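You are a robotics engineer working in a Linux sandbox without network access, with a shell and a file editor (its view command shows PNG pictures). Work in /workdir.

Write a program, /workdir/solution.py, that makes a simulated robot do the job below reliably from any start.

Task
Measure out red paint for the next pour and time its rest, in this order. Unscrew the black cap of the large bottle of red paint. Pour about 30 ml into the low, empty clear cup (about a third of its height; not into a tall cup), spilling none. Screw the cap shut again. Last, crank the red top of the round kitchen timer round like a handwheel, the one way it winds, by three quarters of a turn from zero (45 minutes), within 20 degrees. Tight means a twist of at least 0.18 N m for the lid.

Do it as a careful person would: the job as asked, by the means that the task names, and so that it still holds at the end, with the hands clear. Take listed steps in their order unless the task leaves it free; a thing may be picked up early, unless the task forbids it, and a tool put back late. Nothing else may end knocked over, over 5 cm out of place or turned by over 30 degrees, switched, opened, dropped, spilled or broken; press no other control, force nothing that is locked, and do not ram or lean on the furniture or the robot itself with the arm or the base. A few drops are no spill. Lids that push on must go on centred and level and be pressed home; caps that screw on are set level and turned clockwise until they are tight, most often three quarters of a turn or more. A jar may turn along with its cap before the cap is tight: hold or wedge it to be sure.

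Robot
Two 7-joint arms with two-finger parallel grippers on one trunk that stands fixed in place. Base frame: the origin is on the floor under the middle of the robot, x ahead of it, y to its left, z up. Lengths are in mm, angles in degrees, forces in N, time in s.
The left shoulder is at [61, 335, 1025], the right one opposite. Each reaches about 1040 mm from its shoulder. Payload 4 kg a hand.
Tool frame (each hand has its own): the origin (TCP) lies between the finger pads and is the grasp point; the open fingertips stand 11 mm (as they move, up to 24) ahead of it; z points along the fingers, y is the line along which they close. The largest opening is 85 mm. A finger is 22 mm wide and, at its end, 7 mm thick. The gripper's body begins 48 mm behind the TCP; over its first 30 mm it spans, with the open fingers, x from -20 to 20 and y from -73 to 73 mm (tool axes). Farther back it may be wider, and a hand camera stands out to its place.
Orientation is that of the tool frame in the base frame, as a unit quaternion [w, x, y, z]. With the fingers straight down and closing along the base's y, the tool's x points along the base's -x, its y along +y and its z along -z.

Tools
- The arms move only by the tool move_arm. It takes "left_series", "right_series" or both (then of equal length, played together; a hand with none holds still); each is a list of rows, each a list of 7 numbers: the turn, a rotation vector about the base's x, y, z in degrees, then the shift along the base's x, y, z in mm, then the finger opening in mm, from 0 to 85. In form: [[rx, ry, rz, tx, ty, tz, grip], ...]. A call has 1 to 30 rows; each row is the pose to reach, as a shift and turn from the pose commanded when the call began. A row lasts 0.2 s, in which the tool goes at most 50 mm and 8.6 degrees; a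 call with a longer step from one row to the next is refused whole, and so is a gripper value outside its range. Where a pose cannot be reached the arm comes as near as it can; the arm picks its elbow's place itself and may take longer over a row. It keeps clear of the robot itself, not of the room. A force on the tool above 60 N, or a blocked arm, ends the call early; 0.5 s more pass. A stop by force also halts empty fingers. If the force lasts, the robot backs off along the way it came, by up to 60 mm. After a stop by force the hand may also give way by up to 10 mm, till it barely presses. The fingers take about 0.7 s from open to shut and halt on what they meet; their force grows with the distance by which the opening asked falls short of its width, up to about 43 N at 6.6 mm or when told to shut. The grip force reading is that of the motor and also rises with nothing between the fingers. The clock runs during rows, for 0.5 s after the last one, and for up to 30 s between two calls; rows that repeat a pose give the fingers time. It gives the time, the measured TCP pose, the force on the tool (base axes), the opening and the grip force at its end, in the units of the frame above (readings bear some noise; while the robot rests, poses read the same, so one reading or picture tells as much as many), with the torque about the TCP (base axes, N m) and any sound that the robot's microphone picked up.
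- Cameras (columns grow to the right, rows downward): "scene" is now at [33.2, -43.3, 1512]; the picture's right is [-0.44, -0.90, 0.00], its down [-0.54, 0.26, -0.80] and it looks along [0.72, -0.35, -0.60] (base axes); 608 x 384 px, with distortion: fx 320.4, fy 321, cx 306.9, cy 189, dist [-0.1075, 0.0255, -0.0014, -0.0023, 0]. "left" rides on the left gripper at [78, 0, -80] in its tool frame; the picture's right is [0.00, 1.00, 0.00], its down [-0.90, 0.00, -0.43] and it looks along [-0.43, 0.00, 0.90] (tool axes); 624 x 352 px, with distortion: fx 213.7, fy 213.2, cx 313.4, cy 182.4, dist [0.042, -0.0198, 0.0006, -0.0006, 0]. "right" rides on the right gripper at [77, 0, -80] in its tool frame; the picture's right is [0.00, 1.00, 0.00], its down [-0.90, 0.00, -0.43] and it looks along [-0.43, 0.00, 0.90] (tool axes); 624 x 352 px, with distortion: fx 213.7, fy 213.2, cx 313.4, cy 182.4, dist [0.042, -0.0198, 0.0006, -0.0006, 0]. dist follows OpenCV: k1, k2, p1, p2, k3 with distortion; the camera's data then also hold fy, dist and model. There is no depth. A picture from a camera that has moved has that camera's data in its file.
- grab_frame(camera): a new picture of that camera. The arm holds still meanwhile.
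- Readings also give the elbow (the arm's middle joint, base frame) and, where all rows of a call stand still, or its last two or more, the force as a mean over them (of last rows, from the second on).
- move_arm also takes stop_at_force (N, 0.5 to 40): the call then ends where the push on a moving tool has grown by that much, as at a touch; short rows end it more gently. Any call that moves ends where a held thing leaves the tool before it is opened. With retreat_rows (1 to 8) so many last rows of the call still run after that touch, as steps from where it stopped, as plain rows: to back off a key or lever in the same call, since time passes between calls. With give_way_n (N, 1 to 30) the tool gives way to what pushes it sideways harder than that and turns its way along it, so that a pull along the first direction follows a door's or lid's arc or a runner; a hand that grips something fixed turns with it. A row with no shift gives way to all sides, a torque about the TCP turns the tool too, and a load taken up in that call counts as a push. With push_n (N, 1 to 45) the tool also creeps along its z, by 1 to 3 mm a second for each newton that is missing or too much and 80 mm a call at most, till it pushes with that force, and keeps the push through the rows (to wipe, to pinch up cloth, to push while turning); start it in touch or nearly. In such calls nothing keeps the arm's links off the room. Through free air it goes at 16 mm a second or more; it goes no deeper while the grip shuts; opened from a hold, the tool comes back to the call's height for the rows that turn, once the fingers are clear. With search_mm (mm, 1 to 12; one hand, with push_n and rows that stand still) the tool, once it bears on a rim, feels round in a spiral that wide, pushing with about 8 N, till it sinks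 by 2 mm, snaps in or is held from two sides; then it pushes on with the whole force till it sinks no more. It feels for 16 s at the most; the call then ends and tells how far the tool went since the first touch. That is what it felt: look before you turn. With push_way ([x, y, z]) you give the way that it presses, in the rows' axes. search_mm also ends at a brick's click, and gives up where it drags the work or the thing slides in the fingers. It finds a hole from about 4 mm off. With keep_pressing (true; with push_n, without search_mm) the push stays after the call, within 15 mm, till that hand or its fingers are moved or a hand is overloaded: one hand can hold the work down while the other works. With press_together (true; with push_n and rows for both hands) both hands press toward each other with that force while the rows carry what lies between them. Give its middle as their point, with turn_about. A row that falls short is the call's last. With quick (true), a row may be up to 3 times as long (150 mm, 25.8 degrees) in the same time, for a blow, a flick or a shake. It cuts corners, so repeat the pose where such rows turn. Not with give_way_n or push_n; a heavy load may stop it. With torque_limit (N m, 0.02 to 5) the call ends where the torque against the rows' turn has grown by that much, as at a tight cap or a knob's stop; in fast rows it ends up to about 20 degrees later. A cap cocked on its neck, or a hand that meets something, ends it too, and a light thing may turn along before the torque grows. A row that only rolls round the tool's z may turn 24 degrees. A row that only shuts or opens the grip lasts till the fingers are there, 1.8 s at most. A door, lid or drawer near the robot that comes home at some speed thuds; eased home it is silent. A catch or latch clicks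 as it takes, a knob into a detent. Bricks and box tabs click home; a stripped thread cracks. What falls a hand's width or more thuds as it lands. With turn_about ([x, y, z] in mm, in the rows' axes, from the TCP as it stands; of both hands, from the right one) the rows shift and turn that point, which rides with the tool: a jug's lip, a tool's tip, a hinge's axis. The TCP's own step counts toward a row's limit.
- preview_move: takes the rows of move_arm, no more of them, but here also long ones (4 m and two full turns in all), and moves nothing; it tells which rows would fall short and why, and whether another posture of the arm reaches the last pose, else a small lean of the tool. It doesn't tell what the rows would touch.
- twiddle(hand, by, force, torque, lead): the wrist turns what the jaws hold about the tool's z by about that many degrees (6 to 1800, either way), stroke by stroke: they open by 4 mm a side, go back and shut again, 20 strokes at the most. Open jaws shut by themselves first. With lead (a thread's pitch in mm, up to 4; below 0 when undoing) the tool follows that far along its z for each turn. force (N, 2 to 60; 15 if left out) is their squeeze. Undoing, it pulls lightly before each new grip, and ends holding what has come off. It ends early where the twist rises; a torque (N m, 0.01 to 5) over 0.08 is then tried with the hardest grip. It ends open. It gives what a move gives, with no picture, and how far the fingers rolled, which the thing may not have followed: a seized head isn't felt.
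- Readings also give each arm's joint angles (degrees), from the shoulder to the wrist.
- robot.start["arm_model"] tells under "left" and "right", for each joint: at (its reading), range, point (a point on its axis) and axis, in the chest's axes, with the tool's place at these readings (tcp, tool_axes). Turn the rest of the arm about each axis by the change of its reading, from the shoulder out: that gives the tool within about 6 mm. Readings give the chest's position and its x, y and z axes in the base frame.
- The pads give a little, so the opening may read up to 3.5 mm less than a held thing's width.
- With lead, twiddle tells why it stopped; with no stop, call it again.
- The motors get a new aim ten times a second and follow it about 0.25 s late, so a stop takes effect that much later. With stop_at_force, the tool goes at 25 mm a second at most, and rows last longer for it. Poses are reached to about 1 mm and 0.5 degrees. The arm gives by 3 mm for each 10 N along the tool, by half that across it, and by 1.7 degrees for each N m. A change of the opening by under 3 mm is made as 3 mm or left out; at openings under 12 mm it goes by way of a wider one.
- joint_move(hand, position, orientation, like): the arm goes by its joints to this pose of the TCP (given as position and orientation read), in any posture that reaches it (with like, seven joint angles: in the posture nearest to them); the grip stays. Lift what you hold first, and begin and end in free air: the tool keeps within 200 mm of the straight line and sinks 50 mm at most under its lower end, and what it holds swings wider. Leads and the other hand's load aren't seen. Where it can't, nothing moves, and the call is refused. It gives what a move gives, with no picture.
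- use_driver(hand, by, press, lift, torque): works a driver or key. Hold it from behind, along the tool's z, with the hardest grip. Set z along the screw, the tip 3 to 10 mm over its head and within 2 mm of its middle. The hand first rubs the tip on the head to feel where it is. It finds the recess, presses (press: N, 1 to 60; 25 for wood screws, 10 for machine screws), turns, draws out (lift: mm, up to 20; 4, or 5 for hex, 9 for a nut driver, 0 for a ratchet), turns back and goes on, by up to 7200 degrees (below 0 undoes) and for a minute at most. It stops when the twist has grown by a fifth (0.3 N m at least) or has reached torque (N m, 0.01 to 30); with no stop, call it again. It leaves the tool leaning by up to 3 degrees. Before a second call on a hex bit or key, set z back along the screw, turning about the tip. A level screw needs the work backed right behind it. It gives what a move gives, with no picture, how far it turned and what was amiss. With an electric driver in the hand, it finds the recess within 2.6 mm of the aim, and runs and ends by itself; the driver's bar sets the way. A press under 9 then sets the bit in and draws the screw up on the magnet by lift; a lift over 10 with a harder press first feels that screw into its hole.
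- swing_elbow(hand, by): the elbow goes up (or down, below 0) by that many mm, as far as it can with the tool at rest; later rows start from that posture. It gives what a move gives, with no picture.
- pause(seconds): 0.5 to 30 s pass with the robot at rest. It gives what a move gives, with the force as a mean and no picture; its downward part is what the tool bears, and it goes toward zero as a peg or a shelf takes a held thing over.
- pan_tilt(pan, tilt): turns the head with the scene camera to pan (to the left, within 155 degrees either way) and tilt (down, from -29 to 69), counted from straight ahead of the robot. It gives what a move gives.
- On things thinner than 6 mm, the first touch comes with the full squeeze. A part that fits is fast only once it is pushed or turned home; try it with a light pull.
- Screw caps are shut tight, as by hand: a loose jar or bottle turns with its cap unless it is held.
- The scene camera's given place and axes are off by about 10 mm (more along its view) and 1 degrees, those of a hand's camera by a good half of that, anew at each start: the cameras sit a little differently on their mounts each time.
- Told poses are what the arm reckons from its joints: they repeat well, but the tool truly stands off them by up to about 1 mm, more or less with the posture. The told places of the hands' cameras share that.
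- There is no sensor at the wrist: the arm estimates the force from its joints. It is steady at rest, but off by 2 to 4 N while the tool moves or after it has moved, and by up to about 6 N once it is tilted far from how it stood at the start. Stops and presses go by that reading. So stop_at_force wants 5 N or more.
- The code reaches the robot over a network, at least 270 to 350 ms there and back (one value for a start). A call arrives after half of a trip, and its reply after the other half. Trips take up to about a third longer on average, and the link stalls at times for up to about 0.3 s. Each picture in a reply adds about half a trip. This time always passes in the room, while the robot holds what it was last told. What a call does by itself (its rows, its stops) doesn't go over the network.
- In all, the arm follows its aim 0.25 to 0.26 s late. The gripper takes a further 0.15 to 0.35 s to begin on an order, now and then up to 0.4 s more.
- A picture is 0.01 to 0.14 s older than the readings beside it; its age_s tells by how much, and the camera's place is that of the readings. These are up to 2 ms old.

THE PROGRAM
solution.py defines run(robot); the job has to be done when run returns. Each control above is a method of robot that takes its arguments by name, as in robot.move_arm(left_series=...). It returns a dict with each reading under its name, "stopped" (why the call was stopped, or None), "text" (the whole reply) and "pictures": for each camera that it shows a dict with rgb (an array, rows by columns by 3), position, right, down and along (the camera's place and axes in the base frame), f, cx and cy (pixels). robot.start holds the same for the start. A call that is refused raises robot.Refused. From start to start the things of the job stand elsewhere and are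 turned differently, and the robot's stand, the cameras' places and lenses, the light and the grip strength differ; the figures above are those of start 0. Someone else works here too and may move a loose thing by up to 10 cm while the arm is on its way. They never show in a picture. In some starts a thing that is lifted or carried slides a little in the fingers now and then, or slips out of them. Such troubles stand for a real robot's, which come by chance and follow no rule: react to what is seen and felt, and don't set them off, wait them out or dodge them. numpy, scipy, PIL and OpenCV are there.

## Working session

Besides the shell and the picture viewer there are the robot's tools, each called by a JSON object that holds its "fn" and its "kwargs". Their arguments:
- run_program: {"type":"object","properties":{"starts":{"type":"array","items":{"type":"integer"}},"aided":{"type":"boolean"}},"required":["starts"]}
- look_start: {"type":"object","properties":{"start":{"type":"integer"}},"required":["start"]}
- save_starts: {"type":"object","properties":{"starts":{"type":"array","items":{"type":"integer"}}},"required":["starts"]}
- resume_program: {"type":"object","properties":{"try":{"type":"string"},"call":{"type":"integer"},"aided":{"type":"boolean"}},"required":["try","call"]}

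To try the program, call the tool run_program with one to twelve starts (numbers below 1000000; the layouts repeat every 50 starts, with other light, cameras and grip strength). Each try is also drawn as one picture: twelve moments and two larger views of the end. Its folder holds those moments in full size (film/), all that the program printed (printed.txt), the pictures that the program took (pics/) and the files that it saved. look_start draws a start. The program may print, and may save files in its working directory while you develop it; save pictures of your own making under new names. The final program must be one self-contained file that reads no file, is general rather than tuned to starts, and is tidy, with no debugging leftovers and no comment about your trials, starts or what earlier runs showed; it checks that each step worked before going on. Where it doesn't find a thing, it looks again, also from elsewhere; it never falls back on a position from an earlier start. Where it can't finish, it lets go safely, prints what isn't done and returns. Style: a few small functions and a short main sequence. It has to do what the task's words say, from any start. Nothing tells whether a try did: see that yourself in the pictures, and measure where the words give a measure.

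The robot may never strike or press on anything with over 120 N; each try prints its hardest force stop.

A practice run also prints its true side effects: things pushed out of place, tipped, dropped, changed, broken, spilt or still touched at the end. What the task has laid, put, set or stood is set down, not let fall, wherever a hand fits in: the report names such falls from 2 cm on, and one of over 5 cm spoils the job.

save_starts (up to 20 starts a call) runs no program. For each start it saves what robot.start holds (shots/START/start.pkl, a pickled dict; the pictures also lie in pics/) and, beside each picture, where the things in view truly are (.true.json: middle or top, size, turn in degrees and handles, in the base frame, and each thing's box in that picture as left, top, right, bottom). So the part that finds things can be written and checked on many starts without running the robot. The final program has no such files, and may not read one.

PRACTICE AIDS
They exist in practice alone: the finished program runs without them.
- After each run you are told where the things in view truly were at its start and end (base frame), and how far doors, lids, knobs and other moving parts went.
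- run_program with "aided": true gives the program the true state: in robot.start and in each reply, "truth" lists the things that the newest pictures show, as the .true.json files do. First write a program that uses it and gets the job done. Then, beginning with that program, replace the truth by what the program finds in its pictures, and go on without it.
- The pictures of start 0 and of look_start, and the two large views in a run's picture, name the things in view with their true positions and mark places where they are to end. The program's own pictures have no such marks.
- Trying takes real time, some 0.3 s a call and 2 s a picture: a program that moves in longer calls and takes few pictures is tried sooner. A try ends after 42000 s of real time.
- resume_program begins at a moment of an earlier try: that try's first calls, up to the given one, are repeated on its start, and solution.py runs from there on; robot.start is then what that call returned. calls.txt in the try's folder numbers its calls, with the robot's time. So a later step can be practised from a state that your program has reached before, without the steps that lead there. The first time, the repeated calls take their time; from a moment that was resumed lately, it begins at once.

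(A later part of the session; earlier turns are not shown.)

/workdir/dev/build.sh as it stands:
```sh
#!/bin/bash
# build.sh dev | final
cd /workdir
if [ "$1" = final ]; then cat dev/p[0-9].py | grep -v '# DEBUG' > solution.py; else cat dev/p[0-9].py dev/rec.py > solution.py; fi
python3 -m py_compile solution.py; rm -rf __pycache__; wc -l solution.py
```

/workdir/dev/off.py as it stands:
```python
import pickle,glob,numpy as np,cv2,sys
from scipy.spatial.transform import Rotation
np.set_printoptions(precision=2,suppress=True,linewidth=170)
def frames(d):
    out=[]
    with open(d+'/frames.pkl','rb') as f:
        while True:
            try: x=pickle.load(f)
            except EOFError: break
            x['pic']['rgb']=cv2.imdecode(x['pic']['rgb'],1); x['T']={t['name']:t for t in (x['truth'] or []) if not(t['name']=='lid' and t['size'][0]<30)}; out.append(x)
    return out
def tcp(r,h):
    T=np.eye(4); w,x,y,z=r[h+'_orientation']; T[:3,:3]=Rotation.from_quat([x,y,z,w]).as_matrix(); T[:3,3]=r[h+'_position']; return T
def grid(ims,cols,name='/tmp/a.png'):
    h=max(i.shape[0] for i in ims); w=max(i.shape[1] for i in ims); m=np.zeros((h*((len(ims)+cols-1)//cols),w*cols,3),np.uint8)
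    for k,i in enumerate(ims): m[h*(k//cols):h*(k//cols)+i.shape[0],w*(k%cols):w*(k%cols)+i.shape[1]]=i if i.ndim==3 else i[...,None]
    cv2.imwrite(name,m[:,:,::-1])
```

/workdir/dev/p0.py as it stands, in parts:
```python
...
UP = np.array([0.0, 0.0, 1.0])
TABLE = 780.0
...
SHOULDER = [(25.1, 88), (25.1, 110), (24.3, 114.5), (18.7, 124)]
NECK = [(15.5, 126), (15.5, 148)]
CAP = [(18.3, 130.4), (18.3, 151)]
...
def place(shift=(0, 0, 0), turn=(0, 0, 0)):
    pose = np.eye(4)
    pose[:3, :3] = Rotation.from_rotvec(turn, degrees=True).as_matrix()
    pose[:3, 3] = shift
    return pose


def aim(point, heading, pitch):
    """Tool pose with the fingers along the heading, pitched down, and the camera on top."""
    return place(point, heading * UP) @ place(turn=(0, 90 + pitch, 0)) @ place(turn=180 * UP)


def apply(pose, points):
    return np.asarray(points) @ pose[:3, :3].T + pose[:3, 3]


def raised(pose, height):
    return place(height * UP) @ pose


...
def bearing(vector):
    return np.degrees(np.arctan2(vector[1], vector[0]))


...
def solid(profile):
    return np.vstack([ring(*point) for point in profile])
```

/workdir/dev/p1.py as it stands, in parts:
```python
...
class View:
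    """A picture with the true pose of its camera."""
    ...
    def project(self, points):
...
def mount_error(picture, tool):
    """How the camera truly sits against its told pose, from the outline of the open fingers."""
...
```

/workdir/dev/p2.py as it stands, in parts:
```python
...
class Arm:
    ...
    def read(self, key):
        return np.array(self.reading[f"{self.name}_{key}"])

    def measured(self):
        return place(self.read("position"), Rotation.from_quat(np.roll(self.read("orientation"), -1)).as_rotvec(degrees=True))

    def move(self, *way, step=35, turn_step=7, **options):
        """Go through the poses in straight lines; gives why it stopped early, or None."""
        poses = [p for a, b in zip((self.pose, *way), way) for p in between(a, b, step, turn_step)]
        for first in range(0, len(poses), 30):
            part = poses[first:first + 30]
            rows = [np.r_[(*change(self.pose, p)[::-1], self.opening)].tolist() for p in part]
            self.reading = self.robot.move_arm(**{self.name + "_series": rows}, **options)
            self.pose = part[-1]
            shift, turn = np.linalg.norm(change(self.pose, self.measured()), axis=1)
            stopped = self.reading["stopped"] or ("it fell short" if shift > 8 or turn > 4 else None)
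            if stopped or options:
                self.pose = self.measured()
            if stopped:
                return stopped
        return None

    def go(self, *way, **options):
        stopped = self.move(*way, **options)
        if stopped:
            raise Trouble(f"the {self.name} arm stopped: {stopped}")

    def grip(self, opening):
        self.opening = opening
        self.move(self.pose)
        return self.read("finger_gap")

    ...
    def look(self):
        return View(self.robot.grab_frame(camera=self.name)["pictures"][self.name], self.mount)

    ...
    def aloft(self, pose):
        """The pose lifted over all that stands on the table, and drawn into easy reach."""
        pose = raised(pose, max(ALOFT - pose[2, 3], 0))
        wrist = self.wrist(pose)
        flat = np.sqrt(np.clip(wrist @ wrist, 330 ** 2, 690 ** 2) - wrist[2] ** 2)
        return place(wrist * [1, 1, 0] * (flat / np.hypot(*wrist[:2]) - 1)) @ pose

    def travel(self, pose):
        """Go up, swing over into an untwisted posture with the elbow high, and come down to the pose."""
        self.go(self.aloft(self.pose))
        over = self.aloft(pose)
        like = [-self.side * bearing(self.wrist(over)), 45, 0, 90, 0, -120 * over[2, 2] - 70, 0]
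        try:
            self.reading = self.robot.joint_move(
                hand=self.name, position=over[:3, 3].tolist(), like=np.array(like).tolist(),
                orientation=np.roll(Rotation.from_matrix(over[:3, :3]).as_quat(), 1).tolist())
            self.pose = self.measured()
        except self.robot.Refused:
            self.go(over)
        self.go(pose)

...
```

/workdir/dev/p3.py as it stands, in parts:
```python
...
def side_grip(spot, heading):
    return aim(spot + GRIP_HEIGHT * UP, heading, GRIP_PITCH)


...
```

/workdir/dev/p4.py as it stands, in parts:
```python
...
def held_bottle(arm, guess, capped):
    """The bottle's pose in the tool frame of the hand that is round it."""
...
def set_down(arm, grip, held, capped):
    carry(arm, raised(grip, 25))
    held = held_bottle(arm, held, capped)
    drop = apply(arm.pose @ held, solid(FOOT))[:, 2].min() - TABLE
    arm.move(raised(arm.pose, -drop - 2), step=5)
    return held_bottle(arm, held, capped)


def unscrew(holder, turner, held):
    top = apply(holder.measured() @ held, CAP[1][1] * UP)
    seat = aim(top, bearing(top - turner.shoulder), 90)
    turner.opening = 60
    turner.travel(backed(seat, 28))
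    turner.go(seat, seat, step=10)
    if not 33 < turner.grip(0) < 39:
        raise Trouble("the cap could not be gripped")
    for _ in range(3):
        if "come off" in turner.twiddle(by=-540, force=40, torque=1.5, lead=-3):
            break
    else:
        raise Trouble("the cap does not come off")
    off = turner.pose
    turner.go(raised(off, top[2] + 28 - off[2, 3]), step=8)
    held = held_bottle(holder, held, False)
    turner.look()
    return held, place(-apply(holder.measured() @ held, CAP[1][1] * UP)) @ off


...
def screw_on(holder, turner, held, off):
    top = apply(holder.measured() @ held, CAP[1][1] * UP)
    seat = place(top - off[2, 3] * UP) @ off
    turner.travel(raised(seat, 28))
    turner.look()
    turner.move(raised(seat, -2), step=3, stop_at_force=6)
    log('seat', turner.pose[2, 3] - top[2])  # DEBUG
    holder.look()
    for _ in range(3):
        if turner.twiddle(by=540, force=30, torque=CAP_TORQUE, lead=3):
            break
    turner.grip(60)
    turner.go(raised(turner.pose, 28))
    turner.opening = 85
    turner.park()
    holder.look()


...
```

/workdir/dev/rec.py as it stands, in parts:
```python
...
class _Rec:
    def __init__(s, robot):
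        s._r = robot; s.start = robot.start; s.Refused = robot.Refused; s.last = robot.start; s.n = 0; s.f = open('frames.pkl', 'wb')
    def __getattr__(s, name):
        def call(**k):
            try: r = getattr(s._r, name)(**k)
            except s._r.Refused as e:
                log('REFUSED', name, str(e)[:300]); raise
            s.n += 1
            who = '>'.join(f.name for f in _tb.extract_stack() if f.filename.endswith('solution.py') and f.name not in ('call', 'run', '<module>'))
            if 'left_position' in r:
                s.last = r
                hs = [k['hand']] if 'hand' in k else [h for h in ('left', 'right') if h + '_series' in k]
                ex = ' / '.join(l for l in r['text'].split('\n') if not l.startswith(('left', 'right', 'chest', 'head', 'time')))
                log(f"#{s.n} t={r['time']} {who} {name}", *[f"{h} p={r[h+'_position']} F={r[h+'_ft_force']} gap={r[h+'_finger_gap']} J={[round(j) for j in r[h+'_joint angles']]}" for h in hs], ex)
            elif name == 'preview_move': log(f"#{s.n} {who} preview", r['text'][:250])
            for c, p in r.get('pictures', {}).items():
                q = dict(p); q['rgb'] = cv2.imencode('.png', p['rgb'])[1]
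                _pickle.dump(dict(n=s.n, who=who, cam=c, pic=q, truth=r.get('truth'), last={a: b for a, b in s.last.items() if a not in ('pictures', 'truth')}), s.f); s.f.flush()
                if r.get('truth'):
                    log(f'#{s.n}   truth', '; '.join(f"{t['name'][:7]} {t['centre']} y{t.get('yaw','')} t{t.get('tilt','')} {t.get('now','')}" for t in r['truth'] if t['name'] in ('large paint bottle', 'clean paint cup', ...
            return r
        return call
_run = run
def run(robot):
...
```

```bash
cd /workdir && python3 -c "
import pickle,numpy as np
s=pickle.load(open('shots/1/start.pkl','rb'))
print(s.keys())
import pprint; pprint.pprint(s['arm_model'],width=200,compact=True)
"; cat dev/tplan.py; cat shots/1/pics/*scene.true.json | head -c 3500
```

```text
dict_keys(['stopped', 'text', 'time', 'left_position', 'left_orientation', 'left_ft_force', 'left_torque', 'left_finger_gap', 'left_gripper_force', 'left_joint angles', 'left_elbow', 'right_position', 'right_orientation', 'right_ft_force', 'right_torque', 'right_finger_gap', 'right_gripper_force', 'right_joint angles', 'right_elbow', 'chest position', 'chest axes', 'head pan, tilt', 'pictures', 'arm_model'])
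{'left': {'at': [127.02, -36.66, 63.4, 86.76, 34.23, 108.14, 122.95],
          'axis': [[0.0, 0.0, -1.0], [0.7984, -0.6021, 0.0], [0.3595, 0.4767, 0.8022], [0.7893, 0.3032, -0.5339], [0.5173, -0.7968, 0.3122], [0.8387, 0.5447, 0.0007], [0.001, -0.0004, -1.0]],
          'point': [[60.0, 330.0, -128.4], [64.3, 326.8, 0.0], [145.0, 423.2, 168.8], [215.6, 521.6, 340.9], [318.4, 353.5, 409.4], [373.0, 269.0, 442.5], [373.0, 268.9, 275.0]],
          'range': [[-175.0, 175.0], [-126.0, 126.0], [-175.0, 175.0], [2.0, 145.0], [-175.0, 175.0], [-117.0, 117.0], [-175.0, 175.0]],
          'slides': [False, False, False, False, False, False, False],
          'tcp': [373.2, 268.8, 133.0],
          'tool_axes': [[-1.0, -0.0009, -0.001], [-0.0009, 1.0, -0.0004], [0.001, -0.0004, -1.0]]},
 'right': {'at': [38.7, 12.76, -1.92, 75.19, 0.43, 92.0, 139.42],
           'axis': [[0.0, 0.0, 1.0], [-0.6253, 0.7804, 0.0], [-0.1724, -0.1381, -0.9753], [-0.6504, 0.7596, 0.0074], [-0.7593, -0.6498, -0.0358], [-0.6502, 0.7598, -0.0002], [-0.0008, -0.0005, 1.0]],
           'point': [[60.0, -330.0, -128.4], [63.4, -334.2, 0.0], [103.6, -310.1, 205.2], [135.7, -276.2, 410.4], [289.9, -135.9, 417.9], [370.2, -67.0, 421.7], [370.2, -66.8, 254.3]],
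           'range': [[-175.0, 175.0], [-126.0, 126.0], [-175.0, 175.0], [2.0, 145.0], [-175.0, 175.0], [-117.0, 117.0], [-175.0, 175.0]],
           'slides': [False, False, False, False, False, False, False],
           'tcp': [370.3, -66.7, 112.2],
           'tool_axes': [[-1.0, 0.0004, -0.0008], [0.0004, 1.0, 0.0005], [0.0008, 0.0005, -1.0]]}}
import sys,time; sys.path.insert(0,'dev')
from off import *
exec(''.join(open(f'dev/p{i}.py').read() for i in range(4)))
class Rb: start=pickle.load(open('shots/0/start.pkl','rb'))
A=[Arm(Rb,'left'),Arm(Rb,'right')]
L=pickle.load(open('dev/lay.pkl','rb'))
for s,(e,P) in enumerate(L):
    b=Bench(); b.edge=e; b.places=P; o=f'{s:2}'; t=time.time()
    for H,K in(A,A[::-1]):
        g=plan_grip(b,H,P['bottle']); w=plan_work(b,H,K); p=plan_pour(b,H)
        o+=f" | {H.name[0]} g{min(g[0],99):5.2f} w{min(w[0],99):5.2f} {w[1][:2,3].round() if w[1] is not None else ''} p{min(p[0],99):5.2f} {bearing(p[1][:3,2]):4.0f}"
    c,(f,p)=plan_strokes(b,A[1]); print(o,f'| T {c:.2f} {f:.0f} {p} {time.time()-t:.0f}s')
{"time_s": 0.0, "things": [{"name": "large paint bottle", "centre": [833.0, 279.0, 854.0], "size": [51.0, 51.0, 148.0], "yaw": -167.0, "tilt": 0, "foot_top_z": [780.0, 928.0], "box": [176, 228, 198, 261]}, {"name": "clean paint cup", "centre": [720.0, 4.0, 802.0], "size": [71.0, 69.0, 44.0], "yaw": 22.0, "tilt": 0, "foot_top_z": [780.0, 824.0], "box": [255, 255, 275, 277]}, {"name": "dial", "centre": [796.0, -336.0, 828.0], "moves": "turns", "axis": [0.0, 0.0, -1.0], "pivot": [796.0, -336.0, 819.0], "now": 0.0, "shut_open": [0.0, 355.0], "box": [348, 230, 366, 244]}]}
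```

```bash
cd /workdir && python3 -c "
import sys; sys.path.insert(0,'dev')
from off import *
F=frames('runs/013_start1')
print([(f['n'],f['cam']) for f in F])
grid([f['pic']['rgb'] for f in F[4:]],2)
"
```

```text
[(7, 'left'), (9, 'left'), (14, 'right'), (16, 'right'), (20, 'left'), (23, 'left'), (26, 'left'), (28, 'left'), (36, 'left'), (37, 'right')]
```

View /tmp/a.png

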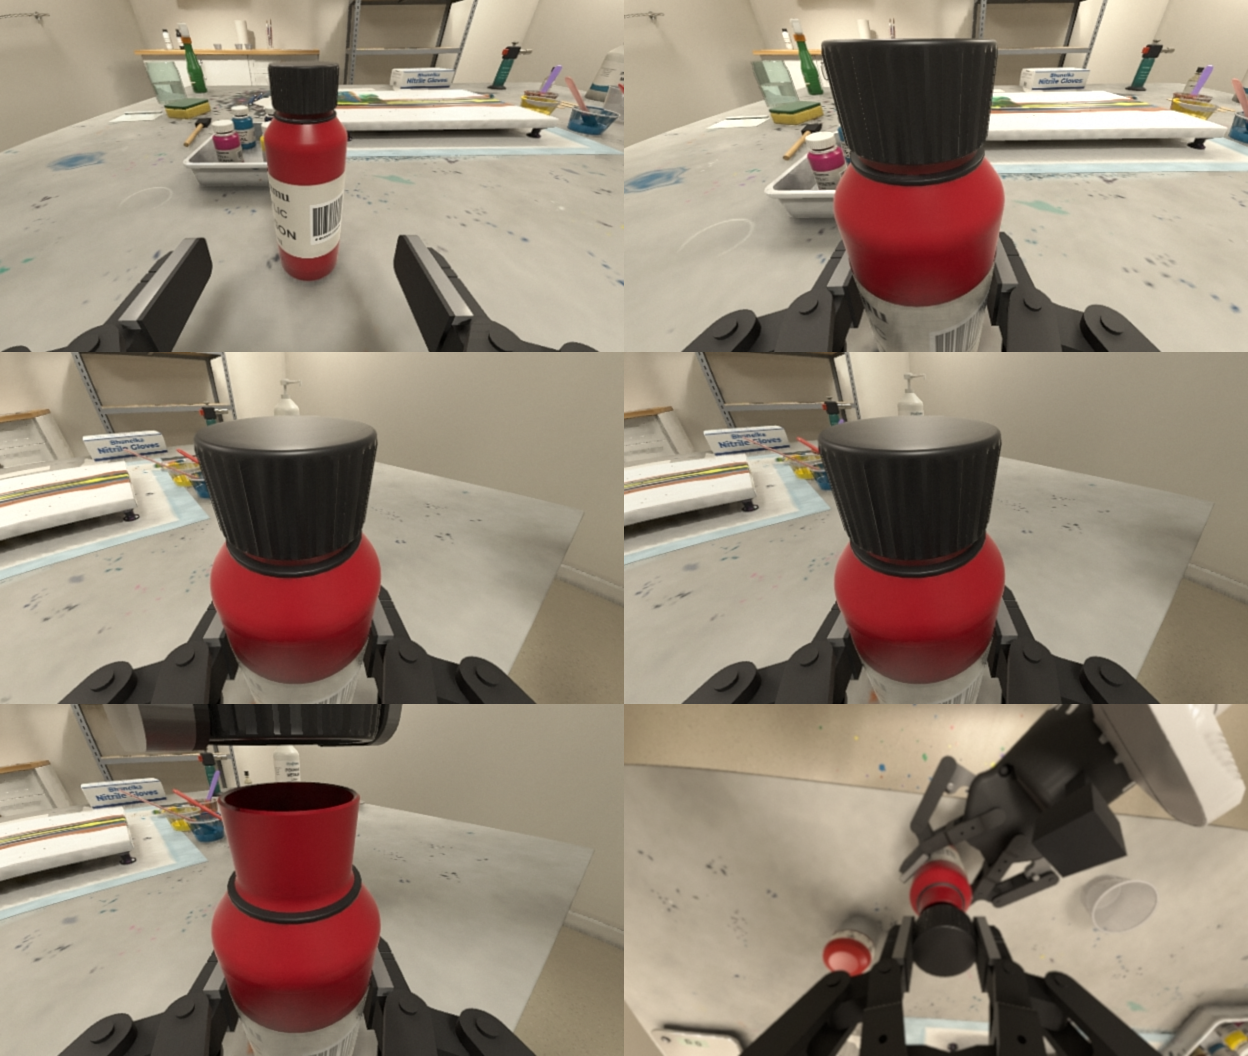

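```bash
cd /workdir && cat > dev/lib.py <<'E'
import sys; sys.path.insert(0,'/workdir/dev')
from off import *
def log(*a): print(*a)
exec(''.join(open(f).read() for f in sorted(glob.glob('/workdir/dev/p[0-9].py'))))
def mounts(F):
    M={}
    for h in('left','right'):
        c=[mount_error(f['pic'],tcp(f['last'],h)) for f in [f for f in F if f['cam']==h and f['last'][h+'_finger_gap']>84][:2]]
        if c: M[h]=max(c,key=lambda x:x[1])[0]
    M['scene']=np.eye(4)
    return M
def draw(view,clouds,k=3,col=(0,255,0),im=None):
    if im is None: im=cv2.resize(view.picture['rgb'],None,fx=k,fy=k,interpolation=cv2.INTER_CUBIC)
    for c in clouds:
        for p in view.project(c): cv2.circle(im,tuple(int(x) for x in((p+.5)*k*8-4)),8,col,-1,cv2.LINE_AA,3)
    return im
E
python3 -c "
exec(open('dev/lib.py').read())
F=frames('runs/013_start1'); M=mounts(F)
ims=[]
for i,c in((5,(833.4,280,780)),(8,None)):
    f=F[i]; v=View(f['pic'],M['left'])
    P=place(c) if c else place((674.5,-220.5,780.7),(-1.1,-1.3,0))
    ims.append(draw(v,[apply(P,solid(SHOULDER+NECK+(CAP if c else [])))])[:,500:1400])
grid(ims,2)
"
```

```text
(no output)
```

View /tmp/a.png

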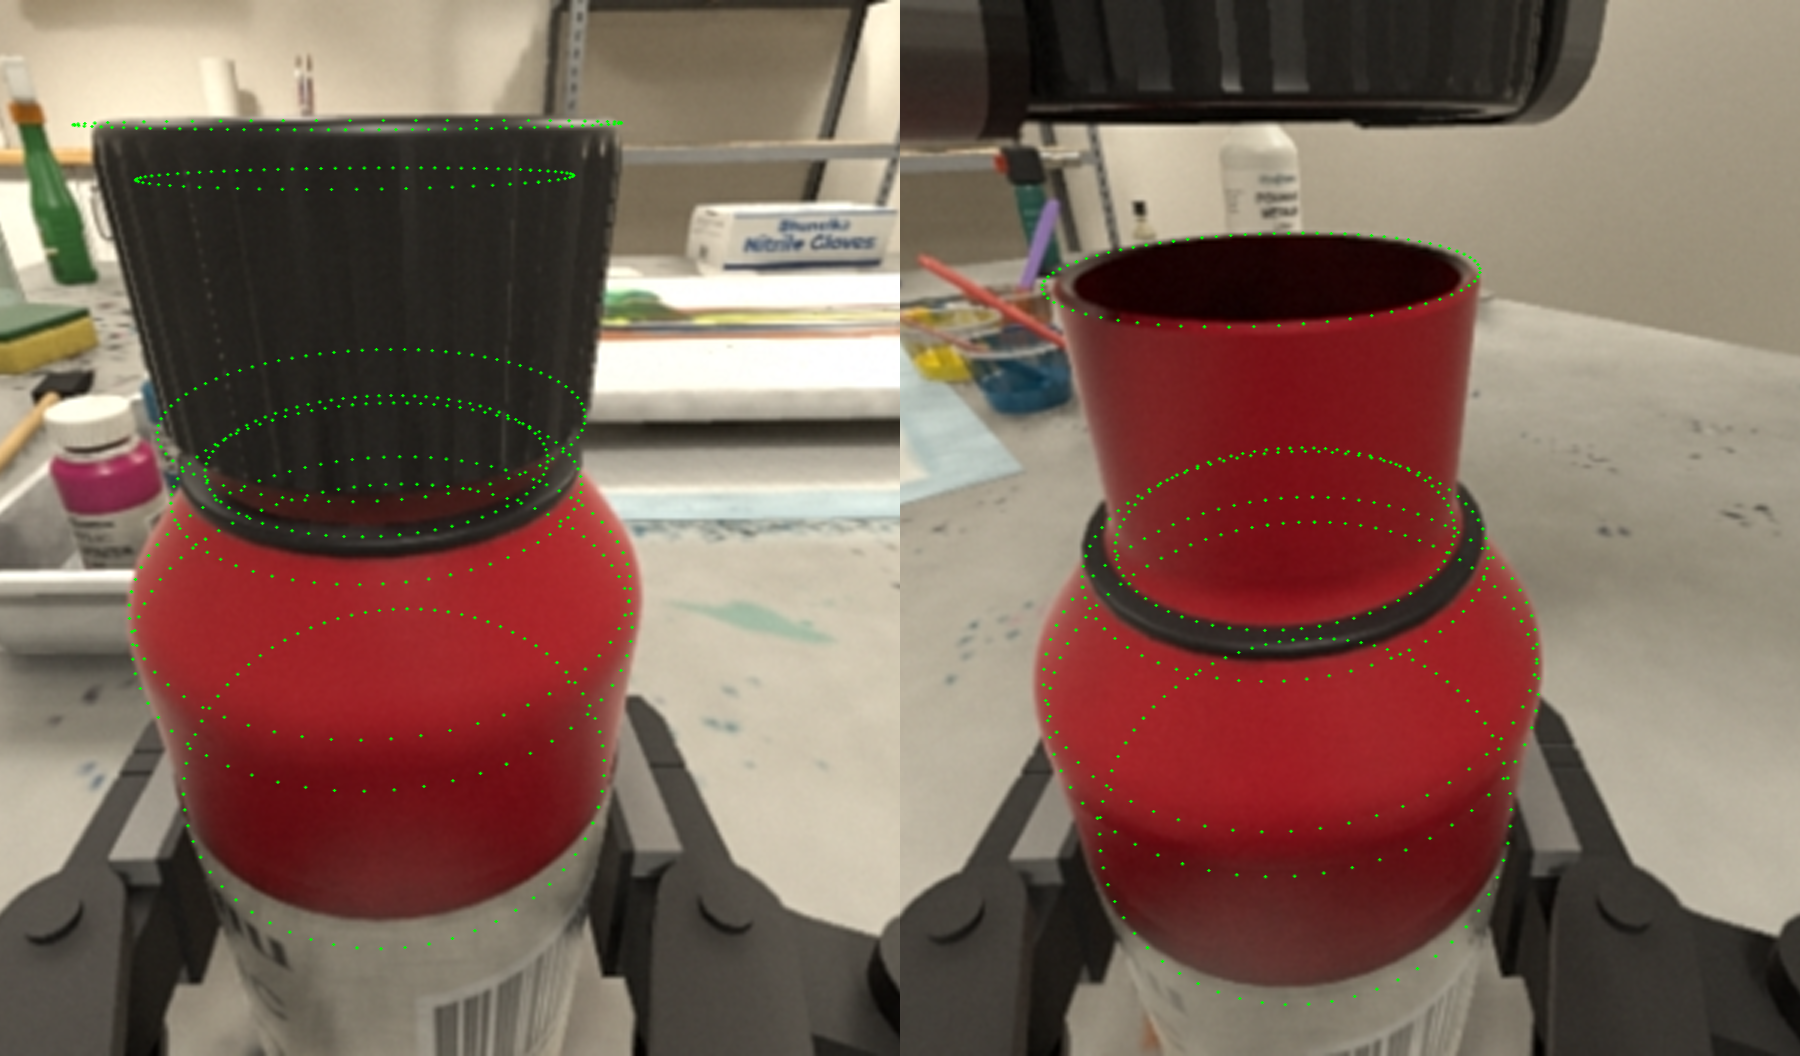

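```bash
cd /workdir && python3 - <<'E'
import re
s=open('dev/p2.py').read()
s=s.replace('''        self.go(self.aloft(self.pose))
        over =''','''        up, twist = self.aloft(self.pose), self.side * self.read("joint angles")[6]
        self.go(up, *[up @ place(turn=-share * twist * UP) for share in (0.5, 1) if abs(twist) > 100])
        over =''')
open('dev/p2.py','w').write(s)
s=open('dev/rec.py').read()
a=s.index("                if r.get('truth'):"); b=s.index("            return r")
s=s[:a]+'''            if r.get('truth'):
                tt = {t['name']: f"{t['name'][:7]} {[round(x) for x in t['centre']]} y{t.get('yaw','')} t{t.get('tilt','')} {t.get('now','')}" for t in r['truth'] if t['name'] in ('large paint bottle', 'clean paint cup', 'dial', 'kitchen timer') or t['name'] == 'lid' and 30 < t['size'][0] < 45}
                new = [v for k, v in tt.items() if s.tt.get(k) != v]; s.tt.update(tt)
                if new: log(f'#{s.n}   truth', '; '.join(new))
'''+s[b:]
s=s.replace("s.n = 0;","s.n = 0; s.tt = {};")
s=s.replace("'call', 'run', '<module>')","'call', 'run', '<module>', 'go', 'move')")
open('dev/rec.py','w').write(s)
s=open('dev/p4.py').read()
s=s.replace('''    return held_bottle(arm, held, capped)


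def unscrew''','''    held = held_bottle(arm, held, capped)
    arm.grip(70)
    held = held_bottle(arm, held, capped)
    arm.go(side_grip(apply(arm.measured() @ held, 110 * UP) * [1, 1, 0] + TABLE * UP, bearing(grip[:3, 2])), step=8)
    arm.grip(0)
    return held_bottle(arm, np.linalg.inv(side_grip(0, 0)), capped)


def unscrew''')
s=s.replace('''    seat = place(top - off[2, 3] * UP) @ off
''','''    seat = aim(top, bearing(top - turner.shoulder), 90)
    log('off', off[:3, 3].round(1))  # DEBUG
''')
s=s.replace('''    turner.look()
    turner.move(raised(seat, -2)''','''    turner.look()
    holder.look()
    turner.move(raised(seat, -2)''')
open('dev/p4.py','w').write(s)
E
dev/build.sh dev
```

```text
702 solution.py
```

{"fn": "run_program", "kwargs": {"starts": [1], "aided": true}}

```text
start 1: the program crashed; ended at 374 s after 148 calls; force stops 0; side effects: none; picture: runs/014_start1/film.png
truly, at the start (base frame, mm): large paint bottle middle [833.0, 279.0, 854.0], turned -167.0 degrees; clean paint cup middle [720.0, 4.0, 802.0], turned 22.0 degrees; dial middle [796.0, -336.0, 828.0], turned to 0.0 degrees (shut 0.0, open 355.0)
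truly, at the end (base frame, mm): large paint bottle middle [833.0, 279.0, 854.0], turned -170.0 degrees; clean paint cup middle [720.0, 4.0, 802.0], turned 22.0 degrees; dial middle [804.0, -337.0, 828.0], turned to 51.3 degrees (shut 0.0, open 355.0); kitchen timer middle [804.0, -337.0, 797.0], turned -62.0 degrees; paint cup middle [1011.0, -364.0, 802.0], turned -95.0 degrees; silicone spatula middle [1031.0, -329.0, 834.0], turned 61.0 degrees; silicone spatula middle [1103.0, -280.0, 836.0], turned 91.0 degrees; paint cup middle [1102.0, -324.0, 802.0], turned -95.0 degrees; tall mixing cup middle [1065.0, -504.0, 817.0], turned -95.0 degrees; lid middle [833.0, 279.0, 921.0], turned -68.0 degrees; tall mixing cup middle [1170.0, -502.0, 817.0], turned -95.0 degrees; paint cup middle [1211.0, -311.0, 801.0], turned -95.0 degrees
truly, parts that move: dial turns from 0 (shut) to 355 (open) degrees: 0 at the start, 0 to 51.9 on the way, 51.3 at the end
Traceback (most recent call last):
  File "solution.py", line 702, in run
    _run(_Rec(robot))
    ~~~~^^^^^^^^^^^^^
  File "solution.py", line 669, in run
    wind_timer(bench, arms)
    ~~~~~~~~~~^^^^^^^^^^^^^
  File "solution.py", line 650, in wind_timer
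    arm.go(backed(end, 40), backed(start, 50))
    ~~~~~~^^^^^^^^^^^^^^^^^^^^^^^^^^^^^^^^^^^^
  File "solution.py", line 306, in go
    raise Trouble(f"the {self.name} arm stopped: {stopped}")
<run_path>.Trouble: the right arm stopped: it fell short
```

```bash
cd /workdir; tail -n +22 runs/014_start1/log.txt | sed 's/ move_arm//; s/, /,/g' | cut -c1-230
```

```text
#21 t=63.6 take_bottle left p=[833.1,278.8,851.3] F=[2.0,3.5,1.2] gap=85.2 J=[-8,69,-18,98,4,-68,16] 
#22 t=65.9 take_bottle>grip left p=[832.8,278.8,852.1] F=[2.3,3.5,1.8] gap=48.8 J=[-8,69,-18,98,4,-68,16] 
#22   truth large p [833,279,854] y-168.0 t0 ; lid [833,279,921] y-168.0 t0 
held [836.7 280.8 781. ] mid [834.5 279.4 855. ] cap [832.4 278.1 921.9] axis [-0.03  -0.019  0.999] 0.71 mouth in tool [76.2  0.9 -9.6]
#24 t=74.2 set_down>carry left p=[677.6,-201.0,932.3] F=[3.5,2.8,-0.6] gap=48.8 J=[24,63,-28,93,0,-55,25] 
#24   truth large p [677,-200,926] y154.0 t3 ; lid [674,-198,993] y154.0 t3 
#25 t=75.9 set_down>carry left p=[671.4,-220.5,877.5] F=[3.3,2.1,0.2] gap=48.8 J=[25,70,-28,89,4,-58,25] 
#25   truth large p [670,-219,871] y153.0 t3 ; lid [667,-217,938] y153.0 t3 
held [ 676.  -222.6  798.6] mid [ 671.2 -219.3  872.4] cap [ 666.8 -216.4  939.2] axis [-0.065  0.044  0.997] 0.78 mouth in tool [ 67.5  -0.  -14.5]
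#27 t=78.0 set_down left p=[671.5,-220.6,860.9] F=[3.0,1.7,1.9] gap=48.8 J=[25,72,-28,88,5,-59,25] 
#27   truth large p [670,-220,855] y153.0 t3 ; lid [667,-217,922] y153.0 t3 
held [ 676.3 -223.2  782.3] mid [ 671.3 -219.8  856.1] cap [ 666.8 -216.7  922.9] axis [-0.067  0.046  0.997] 0.73 mouth in tool [ 67.7  -0.  -14.7]
#29 t=80.5 set_down>grip left p=[671.5,-220.6,860.6] F=[3.0,1.6,1.2] gap=70.4 J=[25,72,-28,88,5,-59,25] 
#29   truth large p [674,-222,854] y153.0 t0 ; lid [674,-222,921] y153.0 t0 
held [ 674.  -220.9  781.1] mid [ 674.1 -222.   855.1] cap [ 674.2 -223.   922. ] axis [ 0.001 -0.015  1.   ] 0.76 mouth in tool [68.4 -0.2 -4.4]
#31 t=82.3 set_down left p=[674.1,-222.3,852.5] F=[3.0,1.3,1.5] gap=70.4 J=[26,74,-28,87,5,-59,25] 
#32 t=84.5 set_down>grip left p=[673.9,-222.3,852.2] F=[3.0,1.4,1.6] gap=48.8 J=[26,74,-28,87,5,-59,25] 
held [ 676.  -224.   781.2] mid [ 674.6 -222.7  855.2] cap [ 673.4 -221.6  922.2] axis [-0.019  0.017  1.   ] 0.74 mouth in tool [ 76.3  -0.4 -10. ]
#34 t=86.6 unscrew>travel right p=[535.8,-425.6,1019.8] F=[-0.3,-0.2,0.7] gap=60.4 J=[-80,15,-68,127,-12,1,30] 
#35 t=92.3 unscrew>travel joint_move right p=[670.1,-222.0,1019.6] F=[-0.4,-1.5,0.8] gap=60.4 J=[16,47,18,41,-13,94,7] 
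#36 t=93.5 unscrew>travel right p=[672.3,-221.1,961.4] F=[0.1,-0.7,0.4] gap=60.4 J=[17,47,18,51,-13,83,7] 
#37 t=95.2 unscrew right p=[672.5,-221.2,932.5] F=[0.1,0.0,0.3] gap=60.4 J=[17,48,17,54,-13,79,7] 
#38 t=97.4 unscrew>grip right p=[673.1,-221.7,933.0] F=[-0.1,-1.4,0.6] gap=36.0 J=[17,48,17,54,-13,79,7] 
#39 t=124.0 unscrew>twiddle twiddle right p=[674.2,-223.0,941.2] F=[0.0,-0.3,-0.5] gap=36.0 J=[0,51,-25,51,19,82,161] fingers rolled: -350.0 / strokes: 3 / stopped: it has come off its thread and is still held
#39   truth lid [674,-223,929] y144.0 t0 
#40 t=125.5 unscrew right p=[674.2,-222.5,960.5] F=[1.2,0.2,0.0] gap=36.0 J=[1,50,-25,48,19,85,161] 
#40   truth lid [674,-222,949] y144.0 t0 
held [ 669.8 -218.7  780. ] mid [ 672.8 -221.1  853.9] cap [ 675.6 -223.4  920.8] axis [ 0.042 -0.033  0.999] 0.7 mouth in tool [75.4 -0.7 -6.4]
#42   truth lid [674,-222,948] y144.0 t0 
#43 t=132.7 pour>park>travel right p=[669.5,-223.7,1020.1] F=[1.2,-0.4,-0.2] gap=36.0 J=[11,46,3,41,-3,93,11] 
#43   truth large p [674,-223,854] y153.0 t0 ; lid [669,-224,1009] y-13.0 t0 
#44 t=138.9 pour>park>travel joint_move right p=[535.5,-426.2,1019.8] F=[0.6,0.3,0.9] gap=35.5 J=[-79,14,-67,127,-19,1,38] 
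#44   truth large p [674,-222,854] y153.0 t0 ; lid [544,-426,1012] y-38.0 t48 
#45 t=139.9 pour>park>travel right p=[520.6,-420.0,1020.5] F=[0.2,-0.9,-0.5] gap=35.5 J=[-88,14,-76,130,-19,0,38] 
#45   truth lid [529,-420,1013] y-39.0 t48 
#46 t=145.9 pour>carry left p=[763.7,65.9,934.7] F=[1.6,1.6,-1.1] gap=48.8 J=[0,59,-25,105,12,-61,17] 
#46   truth large p [764,66,936] y168.0 t0 ; lid [528,-419,1013] y-39.0 t48 
#47 t=147.0 pour>travel right p=[536.2,-425.8,1019.5] F=[0.6,-0.6,-1.0] gap=35.5 J=[-80,15,-68,128,-19,0,38] 
#47   truth lid [544,-426,1012] y-39.0 t48 
#48 t=149.5 pour>travel joint_move right p=[611.0,-146.8,1019.6] F=[-0.6,1.4,0.8] gap=35.5 J=[-49,49,-73,111,1,7,55] 
#48   truth lid [617,-139,1014] y6.0 t60 
#49 t=151.2 pour>travel right p=[611.5,-146.6,901.5] F=[1.1,2.0,0.8] gap=35.5 J=[-44,63,-64,116,9,-6,61] 
#49   truth lid [617,-139,896] y7.0 t60 
#50   truth lid [617,-139,896] y8.0 t60 
locate cup [720.   5. 780.] 1.0 [719.3   4.1 780. ] 1.0
#51   truth large p [764,66,935] y168.0 t0 
held [757.7  68.6 861.7] mid [761.7  66.8 935.6] cap [ 765.3   65.2 1002.5] axis [ 0.054 -0.024  0.998] 0.75 mouth in tool [74.5 -0.3 -6.7]
#52 t=157.6 pour left p=[759.6,71.5,887.8] F=[1.5,2.1,-1.0] gap=48.8 J=[16,61,2,106,13,-70,62] 
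#52   truth large p [759,70,888] y153.0 t66 ; lid [617,-140,896] y8.0 t60 
#53   truth large p [759,71,889] y153.0 t65 ; lid [617,-139,896] y8.0 t60 
roll 66 ml 0.0
#54 t=159.1 pour left p=[759.6,71.4,886.4] F=[1.7,2.2,-0.5] gap=48.8 J=[17,61,2,105,12,-70,63] 
#54   truth large p [759,70,887] y153.0 t67 
roll 67.5 ml 0.0
#56 t=160.7 pour left p=[760.1,71.7,885.2] F=[1.3,1.7,0.0] gap=48.8 J=[18,61,3,105,12,-70,64] 
#56   truth large p [759,71,886] y152.0 t68 
#57   truth large p [759,70,886] y152.0 t68 
roll 69.0 ml 0.0
#58 t=162.3 pour left p=[760.2,71.7,884.4] F=[1.3,1.6,0.1] gap=48.8 J=[18,61,4,105,12,-70,65] 
#58   truth large p [759,70,885] y152.0 t70 
roll 70.5 ml 0.0
#60 t=164.0 pour left p=[759.7,71.2,882.9] F=[1.4,1.7,0.3] gap=48.8 J=[18,61,4,105,12,-71,66] 
#60   truth large p [759,70,883] y151.0 t71 
#61   truth large p [759,70,884] y151.0 t71 
roll 72.0 ml 0.0
#62 t=165.6 pour left p=[760.1,71.8,882.1] F=[1.7,1.9,0.2] gap=48.8 J=[18,62,5,105,12,-71,67] 
#62   truth large p [759,71,883] y151.0 t73 
roll 73.5 ml 0.0
#64 t=167.2 pour left p=[760.1,72.3,881.6] F=[1.7,2.4,0.2] gap=48.8 J=[19,62,5,105,12,-71,68] 
#64   truth large p [760,71,882] y150.0 t74 
roll 75.0 ml 0.0
#66 t=168.8 pour left p=[760.0,71.6,880.0] F=[2.1,2.7,0.2] gap=48.8 J=[19,62,6,105,12,-71,69] 
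#66   truth large p [759,70,880] y150.0 t76 
#67   truth large p [760,70,881] y150.0 t76 
roll 76.5 ml 0.0
#68 t=170.4 pour left p=[759.9,70.6,878.8] F=[1.5,1.2,-1.1] gap=48.8 J=[20,62,6,105,12,-71,70] 
#68   truth large p [759,69,879] y150.0 t77 
#69   truth large p [759,70,880] y149.0 t77 
roll 78.0 ml 0.0
#70 t=172.0 pour left p=[760.1,71.9,877.9] F=[2.8,2.2,-0.9] gap=48.8 J=[20,62,7,105,12,-71,71] 
#70   truth large p [759,70,878] y149.0 t79 
#71   truth large p [759,70,879] y149.0 t79 
roll 79.5 ml 0.0
#72 t=173.6 pour left p=[760.4,72.2,878.2] F=[2.6,1.8,-1.1] gap=48.8 J=[20,62,7,105,11,-72,72] 
#72   truth large p [760,71,879] y149.0 t80 
#73   truth large p [760,71,878] y149.0 t80 
roll 81.0 ml 0.0
#74 t=175.3 pour left p=[760.2,72.0,877.7] F=[2.5,1.9,-0.9] gap=48.8 J=[21,62,8,105,12,-71,73] 
#74   truth large p [759,70,878] y148.0 t82 
#75   truth lid [617,-140,896] y8.0 t60 
roll 82.5 ml 0.0
#76 t=176.9 pour left p=[760.3,71.8,877.5] F=[1.5,1.7,-0.5] gap=48.8 J=[21,62,9,105,11,-72,74] 
#76   truth large p [760,70,878] y148.0 t83 ; lid [617,-139,896] y8.0 t60 
#77   truth large p [760,70,879] y148.0 t83 
roll 84.0 ml 0.0
#78 t=178.5 pour left p=[760.3,71.6,878.1] F=[1.6,1.9,-0.9] gap=48.8 J=[22,62,9,105,12,-72,75] 
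#78   truth large p [760,70,878] y147.0 t85 ; lid [617,-140,896] y8.0 t60 
#79   truth large p [759,70,878] y147.0 t85 
roll 85.5 ml 0.0
#80 t=180.2 pour left p=[760.1,71.5,878.3] F=[1.7,1.9,-0.9] gap=48.8 J=[22,62,10,105,11,-72,76] 
#80   truth large p [759,70,879] y147.0 t86 ; lid [617,-139,896] y8.0 t60 
#81   truth large p [759,70,878] y147.0 t86 
roll 87.0 ml 8.5
roll 87.0 ml 13.9
#83   truth large p [759,70,879] y147.0 t86 
roll 87.0 ml 16.9
roll 87.0 ml 18.6
roll 87.0 ml 20.8
roll 87.0 ml 21.3
roll 87.0 ml 22.6
roll 87.0 ml 23.5
roll 87.0 ml 25.8
roll 87.0 ml 25.4
#91 t=186.9 pour left p=[760.2,71.6,877.9] F=[1.6,1.6,-0.4] gap=48.8 J=[22,62,10,105,11,-72,76] 
#91   truth large p [759,70,878] y147.0 t87 
roll 87.5 ml 28.2
#93 t=188.8 pour left p=[760.3,72.0,881.6] F=[1.7,1.1,-0.5] gap=48.8 J=[19,62,6,105,12,-71,68] 
#93   truth large p [760,71,882] y150.0 t75 
#94 t=191.7 pour pause 
poured 30.55141312543404
#96 t=197.0 pour left p=[759.3,71.8,933.7] F=[1.6,1.5,0.6] gap=48.8 J=[-1,58,-24,106,12,-61,17] 
#96   truth large p [759,72,935] y168.0 t0 
#97   truth large p [760,72,936] y168.0 t0 
poured 30.55141312543404
#98 t=199.2 pour>park>travel right p=[612.0,-146.6,1020.5] F=[0.6,0.7,0.7] gap=35.5 J=[-48,48,-72,110,-5,8,61] 
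#98   truth large p [760,72,935] y168.0 t0 ; lid [617,-139,1015] y8.0 t59 
#99 t=201.8 pour>park>travel joint_move right p=[535.8,-426.0,1020.1] F=[-2.1,2.1,1.7] gap=35.5 J=[-79,14,-67,127,-20,1,39] 
#99   truth large p [760,72,936] y168.0 t0 ; lid [544,-426,1012] y-38.0 t48 
#100 t=202.8 pour>park>travel right p=[519.7,-419.7,1019.9] F=[-0.7,1.1,-0.6] gap=35.5 J=[-88,14,-76,130,-20,0,39] 
#100   truth lid [528,-420,1012] y-38.0 t48 
#101 t=207.7 set_down>carry left p=[670.5,-220.8,876.8] F=[1.9,2.3,0.6] gap=48.8 J=[25,70,-28,89,4,-58,25] 
#101   truth large p [671,-221,878] y153.0 t0 
held [ 665.5 -216.   804.4] mid [ 669.1 -219.1  878.2] cap [ 672.4 -221.8  945.1] axis [ 0.049 -0.041  0.998] 0.65 mouth in tool [75.1 -0.9 -5.9]
#103 t=210.1 set_down left p=[670.4,-220.8,852.3] F=[1.2,1.9,1.5] gap=48.8 J=[26,73,-27,88,5,-60,25] 
#103   truth large p [671,-221,854] y153.0 t0 
#104   truth large p [670,-221,854] y153.0 t0 
held [ 665.6 -216.5  780.2] mid [ 669.  -219.4  854.1] cap [ 672.1 -222.   920.9] axis [ 0.046 -0.039  0.998] 0.66 mouth in tool [75.4 -0.8 -6. ]
#105 t=212.2 set_down>grip left p=[670.5,-219.8,852.7] F=[0.9,1.9,2.0] gap=70.4 J=[26,73,-27,88,5,-60,25] 
#105   truth large p [671,-220,854] y153.0 t0 
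#106   truth lid [528,-420,1013] y-38.0 t48 
held [ 666.7 -217.8  780.3] mid [ 669.7 -219.6  854.2] cap [ 672.4 -221.2  921.1] axis [ 0.04  -0.024  0.999] 0.73 mouth in tool [75.2 -0.7 -6.1]
#107 t=213.8 set_down left p=[670.2,-221.1,852.3] F=[1.2,2.2,2.1] gap=70.4 J=[26,73,-27,88,5,-60,25] 
#108 t=216.0 set_down>grip left p=[670.3,-220.9,852.1] F=[1.3,2.2,2.1] gap=48.8 J=[26,73,-27,88,5,-60,25] 
#108   truth large p [670,-221,854] y152.0 t0 
#109   truth lid [528,-420,1012] y-38.0 t48 
held [ 665.8 -216.7  780.2] mid [ 669.  -219.3  854.1] cap [ 671.9 -221.7  921. ] axis [ 0.043 -0.035  0.998] 0.69 mouth in tool [75.6 -0.7 -6.6]
off [-1.8  0.7 10.4]
#110 t=217.7 screw_on>travel right p=[535.4,-425.2,1019.6] F=[-0.5,0.7,0.4] gap=35.5 J=[-80,15,-68,127,-20,1,38] 
#110   truth lid [543,-425,1012] y-38.0 t48 
#111 t=224.2 screw_on>travel joint_move right p=[669.2,-221.9,1019.7] F=[0.0,0.6,0.9] gap=35.2 J=[16,46,18,42,-13,93,6] 
#111   truth lid [669,-222,1012] y-16.0 t1 
#112 t=225.7 screw_on>travel right p=[672.3,-222.1,960.1] F=[-0.3,-0.2,0.5] gap=35.2 J=[16,48,17,51,-13,83,7] 
#112   truth lid [672,-222,955] y-16.0 t1 
#113   truth lid [672,-223,954] y-16.0 t1 
#115 t=229.3 screw_on right p=[672.5,-222.2,943.7] F=[-0.6,-1.0,1.7] gap=35.2 J=[17,48,17,52,-12,81,7] stopped in row 9 (right hand): the force on the tool changed by as much as was asked; the commanded pose now lies on the row's 
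#115   truth lid [672,-222,939] y-16.0 t1 
seat 12.712646204920134
#117 t=268.6 screw_on>twiddle twiddle right p=[670.2,-220.6,940.3] F=[-0.2,1.2,1.4] gap=52.9 J=[25,50,37,54,-28,84,-165] fingers rolled: 540.0 / strokes: 4
#117   truth lid [670,-221,924] y164.0 t0 
#118 t=309.3 screw_on>twiddle twiddle right p=[670.0,-220.7,938.1] F=[0.7,-0.3,1.0] gap=52.9 J=[12,48,6,52,-4,81,-31] fingers rolled: 260.0 / strokes: 4 / stopped: the twist at the wrist rose to the torque asked for
#118   truth lid [670,-221,921] y-106.0 t0 
#119 t=310.6 screw_on>grip right p=[670.0,-220.7,938.1] F=[0.7,-0.2,1.0] gap=60.0 J=[12,48,6,52,-4,81,-31] 
#119   truth lid [670,-221,921] y-107.0 t0 
#120 t=311.7 screw_on right p=[669.9,-220.7,965.4] F=[-0.6,-0.2,-1.0] gap=60.0 J=[12,48,6,48,-4,85,-31] 
#121 t=313.6 screw_on>park>travel right p=[664.7,-221.5,1019.8] F=[1.1,-0.9,0.4] gap=84.8 J=[12,46,6,41,-4,94,-32] 
#122 t=319.4 screw_on>park>travel joint_move right p=[535.3,-425.7,1020.3] F=[0.0,1.4,-0.3] gap=84.8 J=[-80,15,-68,127,-14,1,33] 
#123 t=320.4 screw_on>park>travel right p=[520.3,-420.2,1020.3] F=[0.6,0.4,0.2] gap=84.8 J=[-87,14,-75,130,-15,0,33] 
#125 t=327.8 set_down>carry left p=[820.5,242.2,931.8] F=[1.8,1.4,-1.5] gap=48.8 J=[-7,58,-20,103,1,-63,16] 
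#125   truth large p [820,242,934] y-173.0 t0 ; lid [820,242,1001] y-71.0 t0 
#126 t=329.6 set_down>carry left p=[832.7,279.1,876.9] F=[1.6,2.8,-1.2] gap=48.8 J=[-8,66,-17,99,3,-66,15] 
#126   truth large p [832,279,879] y-170.0 t0 ; lid [832,279,946] y-68.0 t0 
#127   truth large p [832,279,878] y-170.0 t0 ; lid [832,279,945] y-68.0 t0 
held [837.6 279.7 805.4] mid [834.  279.3 879.3] cap [830.6 279.  946.2] axis [-0.049 -0.005  0.999] 0.65 mouth in tool [ 75.6   0.2 -10.9]
#128 t=332.3 set_down left p=[833.0,279.0,852.1] F=[1.3,2.4,2.2] gap=48.8 J=[-8,69,-17,98,4,-68,15] 
#128   truth large p [833,279,854] y-170.0 t0 ; lid [833,279,921] y-68.0 t0 
held [836.9 280.6 780.9] mid [834.2 279.6 854.8] cap [831.8 278.6 921.8] axis [-0.036 -0.014  0.999] 0.72 mouth in tool [ 76.    0.5 -10.2]
#130 t=335.2 set_down>grip left p=[833.0,279.0,851.9] F=[1.7,2.0,-0.3] gap=70.4 J=[-8,69,-17,98,4,-68,15] 
held [837.8 277.8 781. ] mid [834.4 278.7 854.9] cap [831.4 279.6 921.8] axis [-0.045  0.012  0.999] 0.8 mouth in tool [ 76.2  -0.6 -11. ]
#132 t=336.7 set_down left p=[831.8,279.2,852.1] F=[1.7,2.1,-0.1] gap=70.4 J=[-8,69,-17,98,4,-68,15] 
#133 t=338.9 set_down>grip left p=[831.9,279.0,852.4] F=[1.9,2.2,0.0] gap=48.8 J=[-8,69,-17,98,4,-68,15] 
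held [836.9 280.2 781.2] mid [834.2 279.4 855.1] cap [831.7 278.7 922.1] axis [-0.036 -0.011  0.999] 0.74 mouth in tool [76.1  0.3 -9.2]
#135 t=341.1 release>grip left p=[831.9,279.0,852.4] F=[1.7,2.1,-0.1] gap=85.2 J=[-8,69,-17,98,4,-68,15] 
#136 t=343.0 release left p=[757.6,283.8,861.7] F=[2.5,2.0,0.5] gap=85.2 J=[-9,66,-17,113,4,-80,15] 
#137 t=345.0 release>park>travel left p=[757.6,284.7,1020.4] F=[2.4,2.1,-0.2] gap=85.2 J=[-11,42,-21,117,-2,-61,15] 
#138 t=349.2 release>park>travel joint_move left p=[535.7,425.3,1020.1] F=[1.1,1.7,0.4] gap=85.2 J=[-79,14,-67,127,-15,1,33] 
#139 t=350.4 release>park>travel left p=[520.1,420.4,1019.8] F=[1.0,1.2,0.0] gap=85.2 J=[-88,14,-75,130,-15,0,33] 
#140 t=351.6 wind_timer>travel right p=[536.4,-425.2,1018.7] F=[0.3,1.2,1.2] gap=84.8 J=[-79,15,-67,127,-14,0,33] 
#141 t=356.8 wind_timer>travel joint_move right p=[749.2,-339.2,1020.1] F=[0.4,1.1,0.4] gap=84.8 J=[0,48,15,41,-22,81,45] 
#142 t=358.6 wind_timer>travel right p=[787.1,-342.4,885.9] F=[-1.5,-0.7,2.0] gap=84.8 J=[-1,58,13,44,-22,68,47] 
locate timer [ 795. -335.  780.] 1.0 [ 796.8 -335.9  780. ] 1.0
#144 t=360.8 wind_timer right p=[797.0,-335.3,837.6] F=[1.2,0.8,0.2] gap=84.8 J=[0,62,12,45,-23,64,47] 
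#145 t=363.1 wind_timer>grip right p=[796.8,-335.8,837.9] F=[1.0,1.1,0.2] gap=61.5 J=[0,62,12,45,-23,64,47] 
#146 t=368.7 wind_timer right p=[803.6,-337.0,837.1] F=[4.5,-2.6,20.2] gap=61.5 J=[15,64,36,45,-25,63,-28] 
#146   truth dial [803,-337,828] y t 51.9; kitchen [803,-337,797] y-62.0 t0 
turned 69.76039080030223
#147 t=370.8 wind_timer>grip right p=[804.3,-337.2,837.2] F=[0.8,-1.6,-0.6] gap=85.2 J=[15,64,36,45,-25,63,-28] 
#147   truth dial [804,-337,828] y t 51.7; kitchen [804,-337,797] y-62.0 t0 
#148 t=374.2 wind_timer right p=[780.0,-341.7,865.9] F=[0.1,-0.2,-0.1] gap=85.2 J=[-1,58,11,47,-19,66,46] 
#148   truth dial [804,-337,828] y t 51.3
```

```bash
cd /workdir && python3 - <<'E'
import glob,json
o={}
for s in range(30):
    for f in glob.glob(f'shots/{s}/pics/*.true.json'):
        for t in json.load(open(f))['things']:
            if t['name']=='kitchen timer': o[s]=t['yaw']
print(o)
exec(open('dev/lib.py').read())
ims=[]
for d in ['runs/010_start1','runs/010_start3','runs/010_start5','runs/010_start8','runs/012_start4','runs/012_start7','runs/014_start1']:
    F=frames(d)
    print(d,set(f['T']['kitchen timer']['yaw'] for f in F if 'kitchen timer' in f['T']))
    if d[5:8] in('012','014'):
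      M=mounts(F)
      for f in (F[10:13] if d[5:8]=='012' else [F[3],F[-1]]):
        v=View(f['pic'],M[f['cam']]); c=v.project(np.array(f['T']['dial']['centre'])).astype(int); r=int(50*213/np.linalg.norm(v.eye-f['T']['dial']['centre']))
        im=np.pad(f['pic']['rgb'],((99,99),(99,99),(0,0)))[c[1]+99-r:c[1]+99+r,c[0]+99-r:c[0]+99+r]
        ims.append(cv2.resize(im,(400,400),interpolation=cv2.INTER_CUBIC))
grid(ims,4)
E
```

```text
{6: -134.0, 14: 75.0, 18: -98.0, 23: -162.0, 25: -103.0, 26: 2.0}
runs/010_start1 {-44.0}
runs/010_start3 {-12.0}
runs/010_start5 {-96.0}
runs/010_start8 {151.0}
runs/012_start4 {-80.0}
runs/012_start7 {9.0}
runs/014_start1 {-44.0}
```

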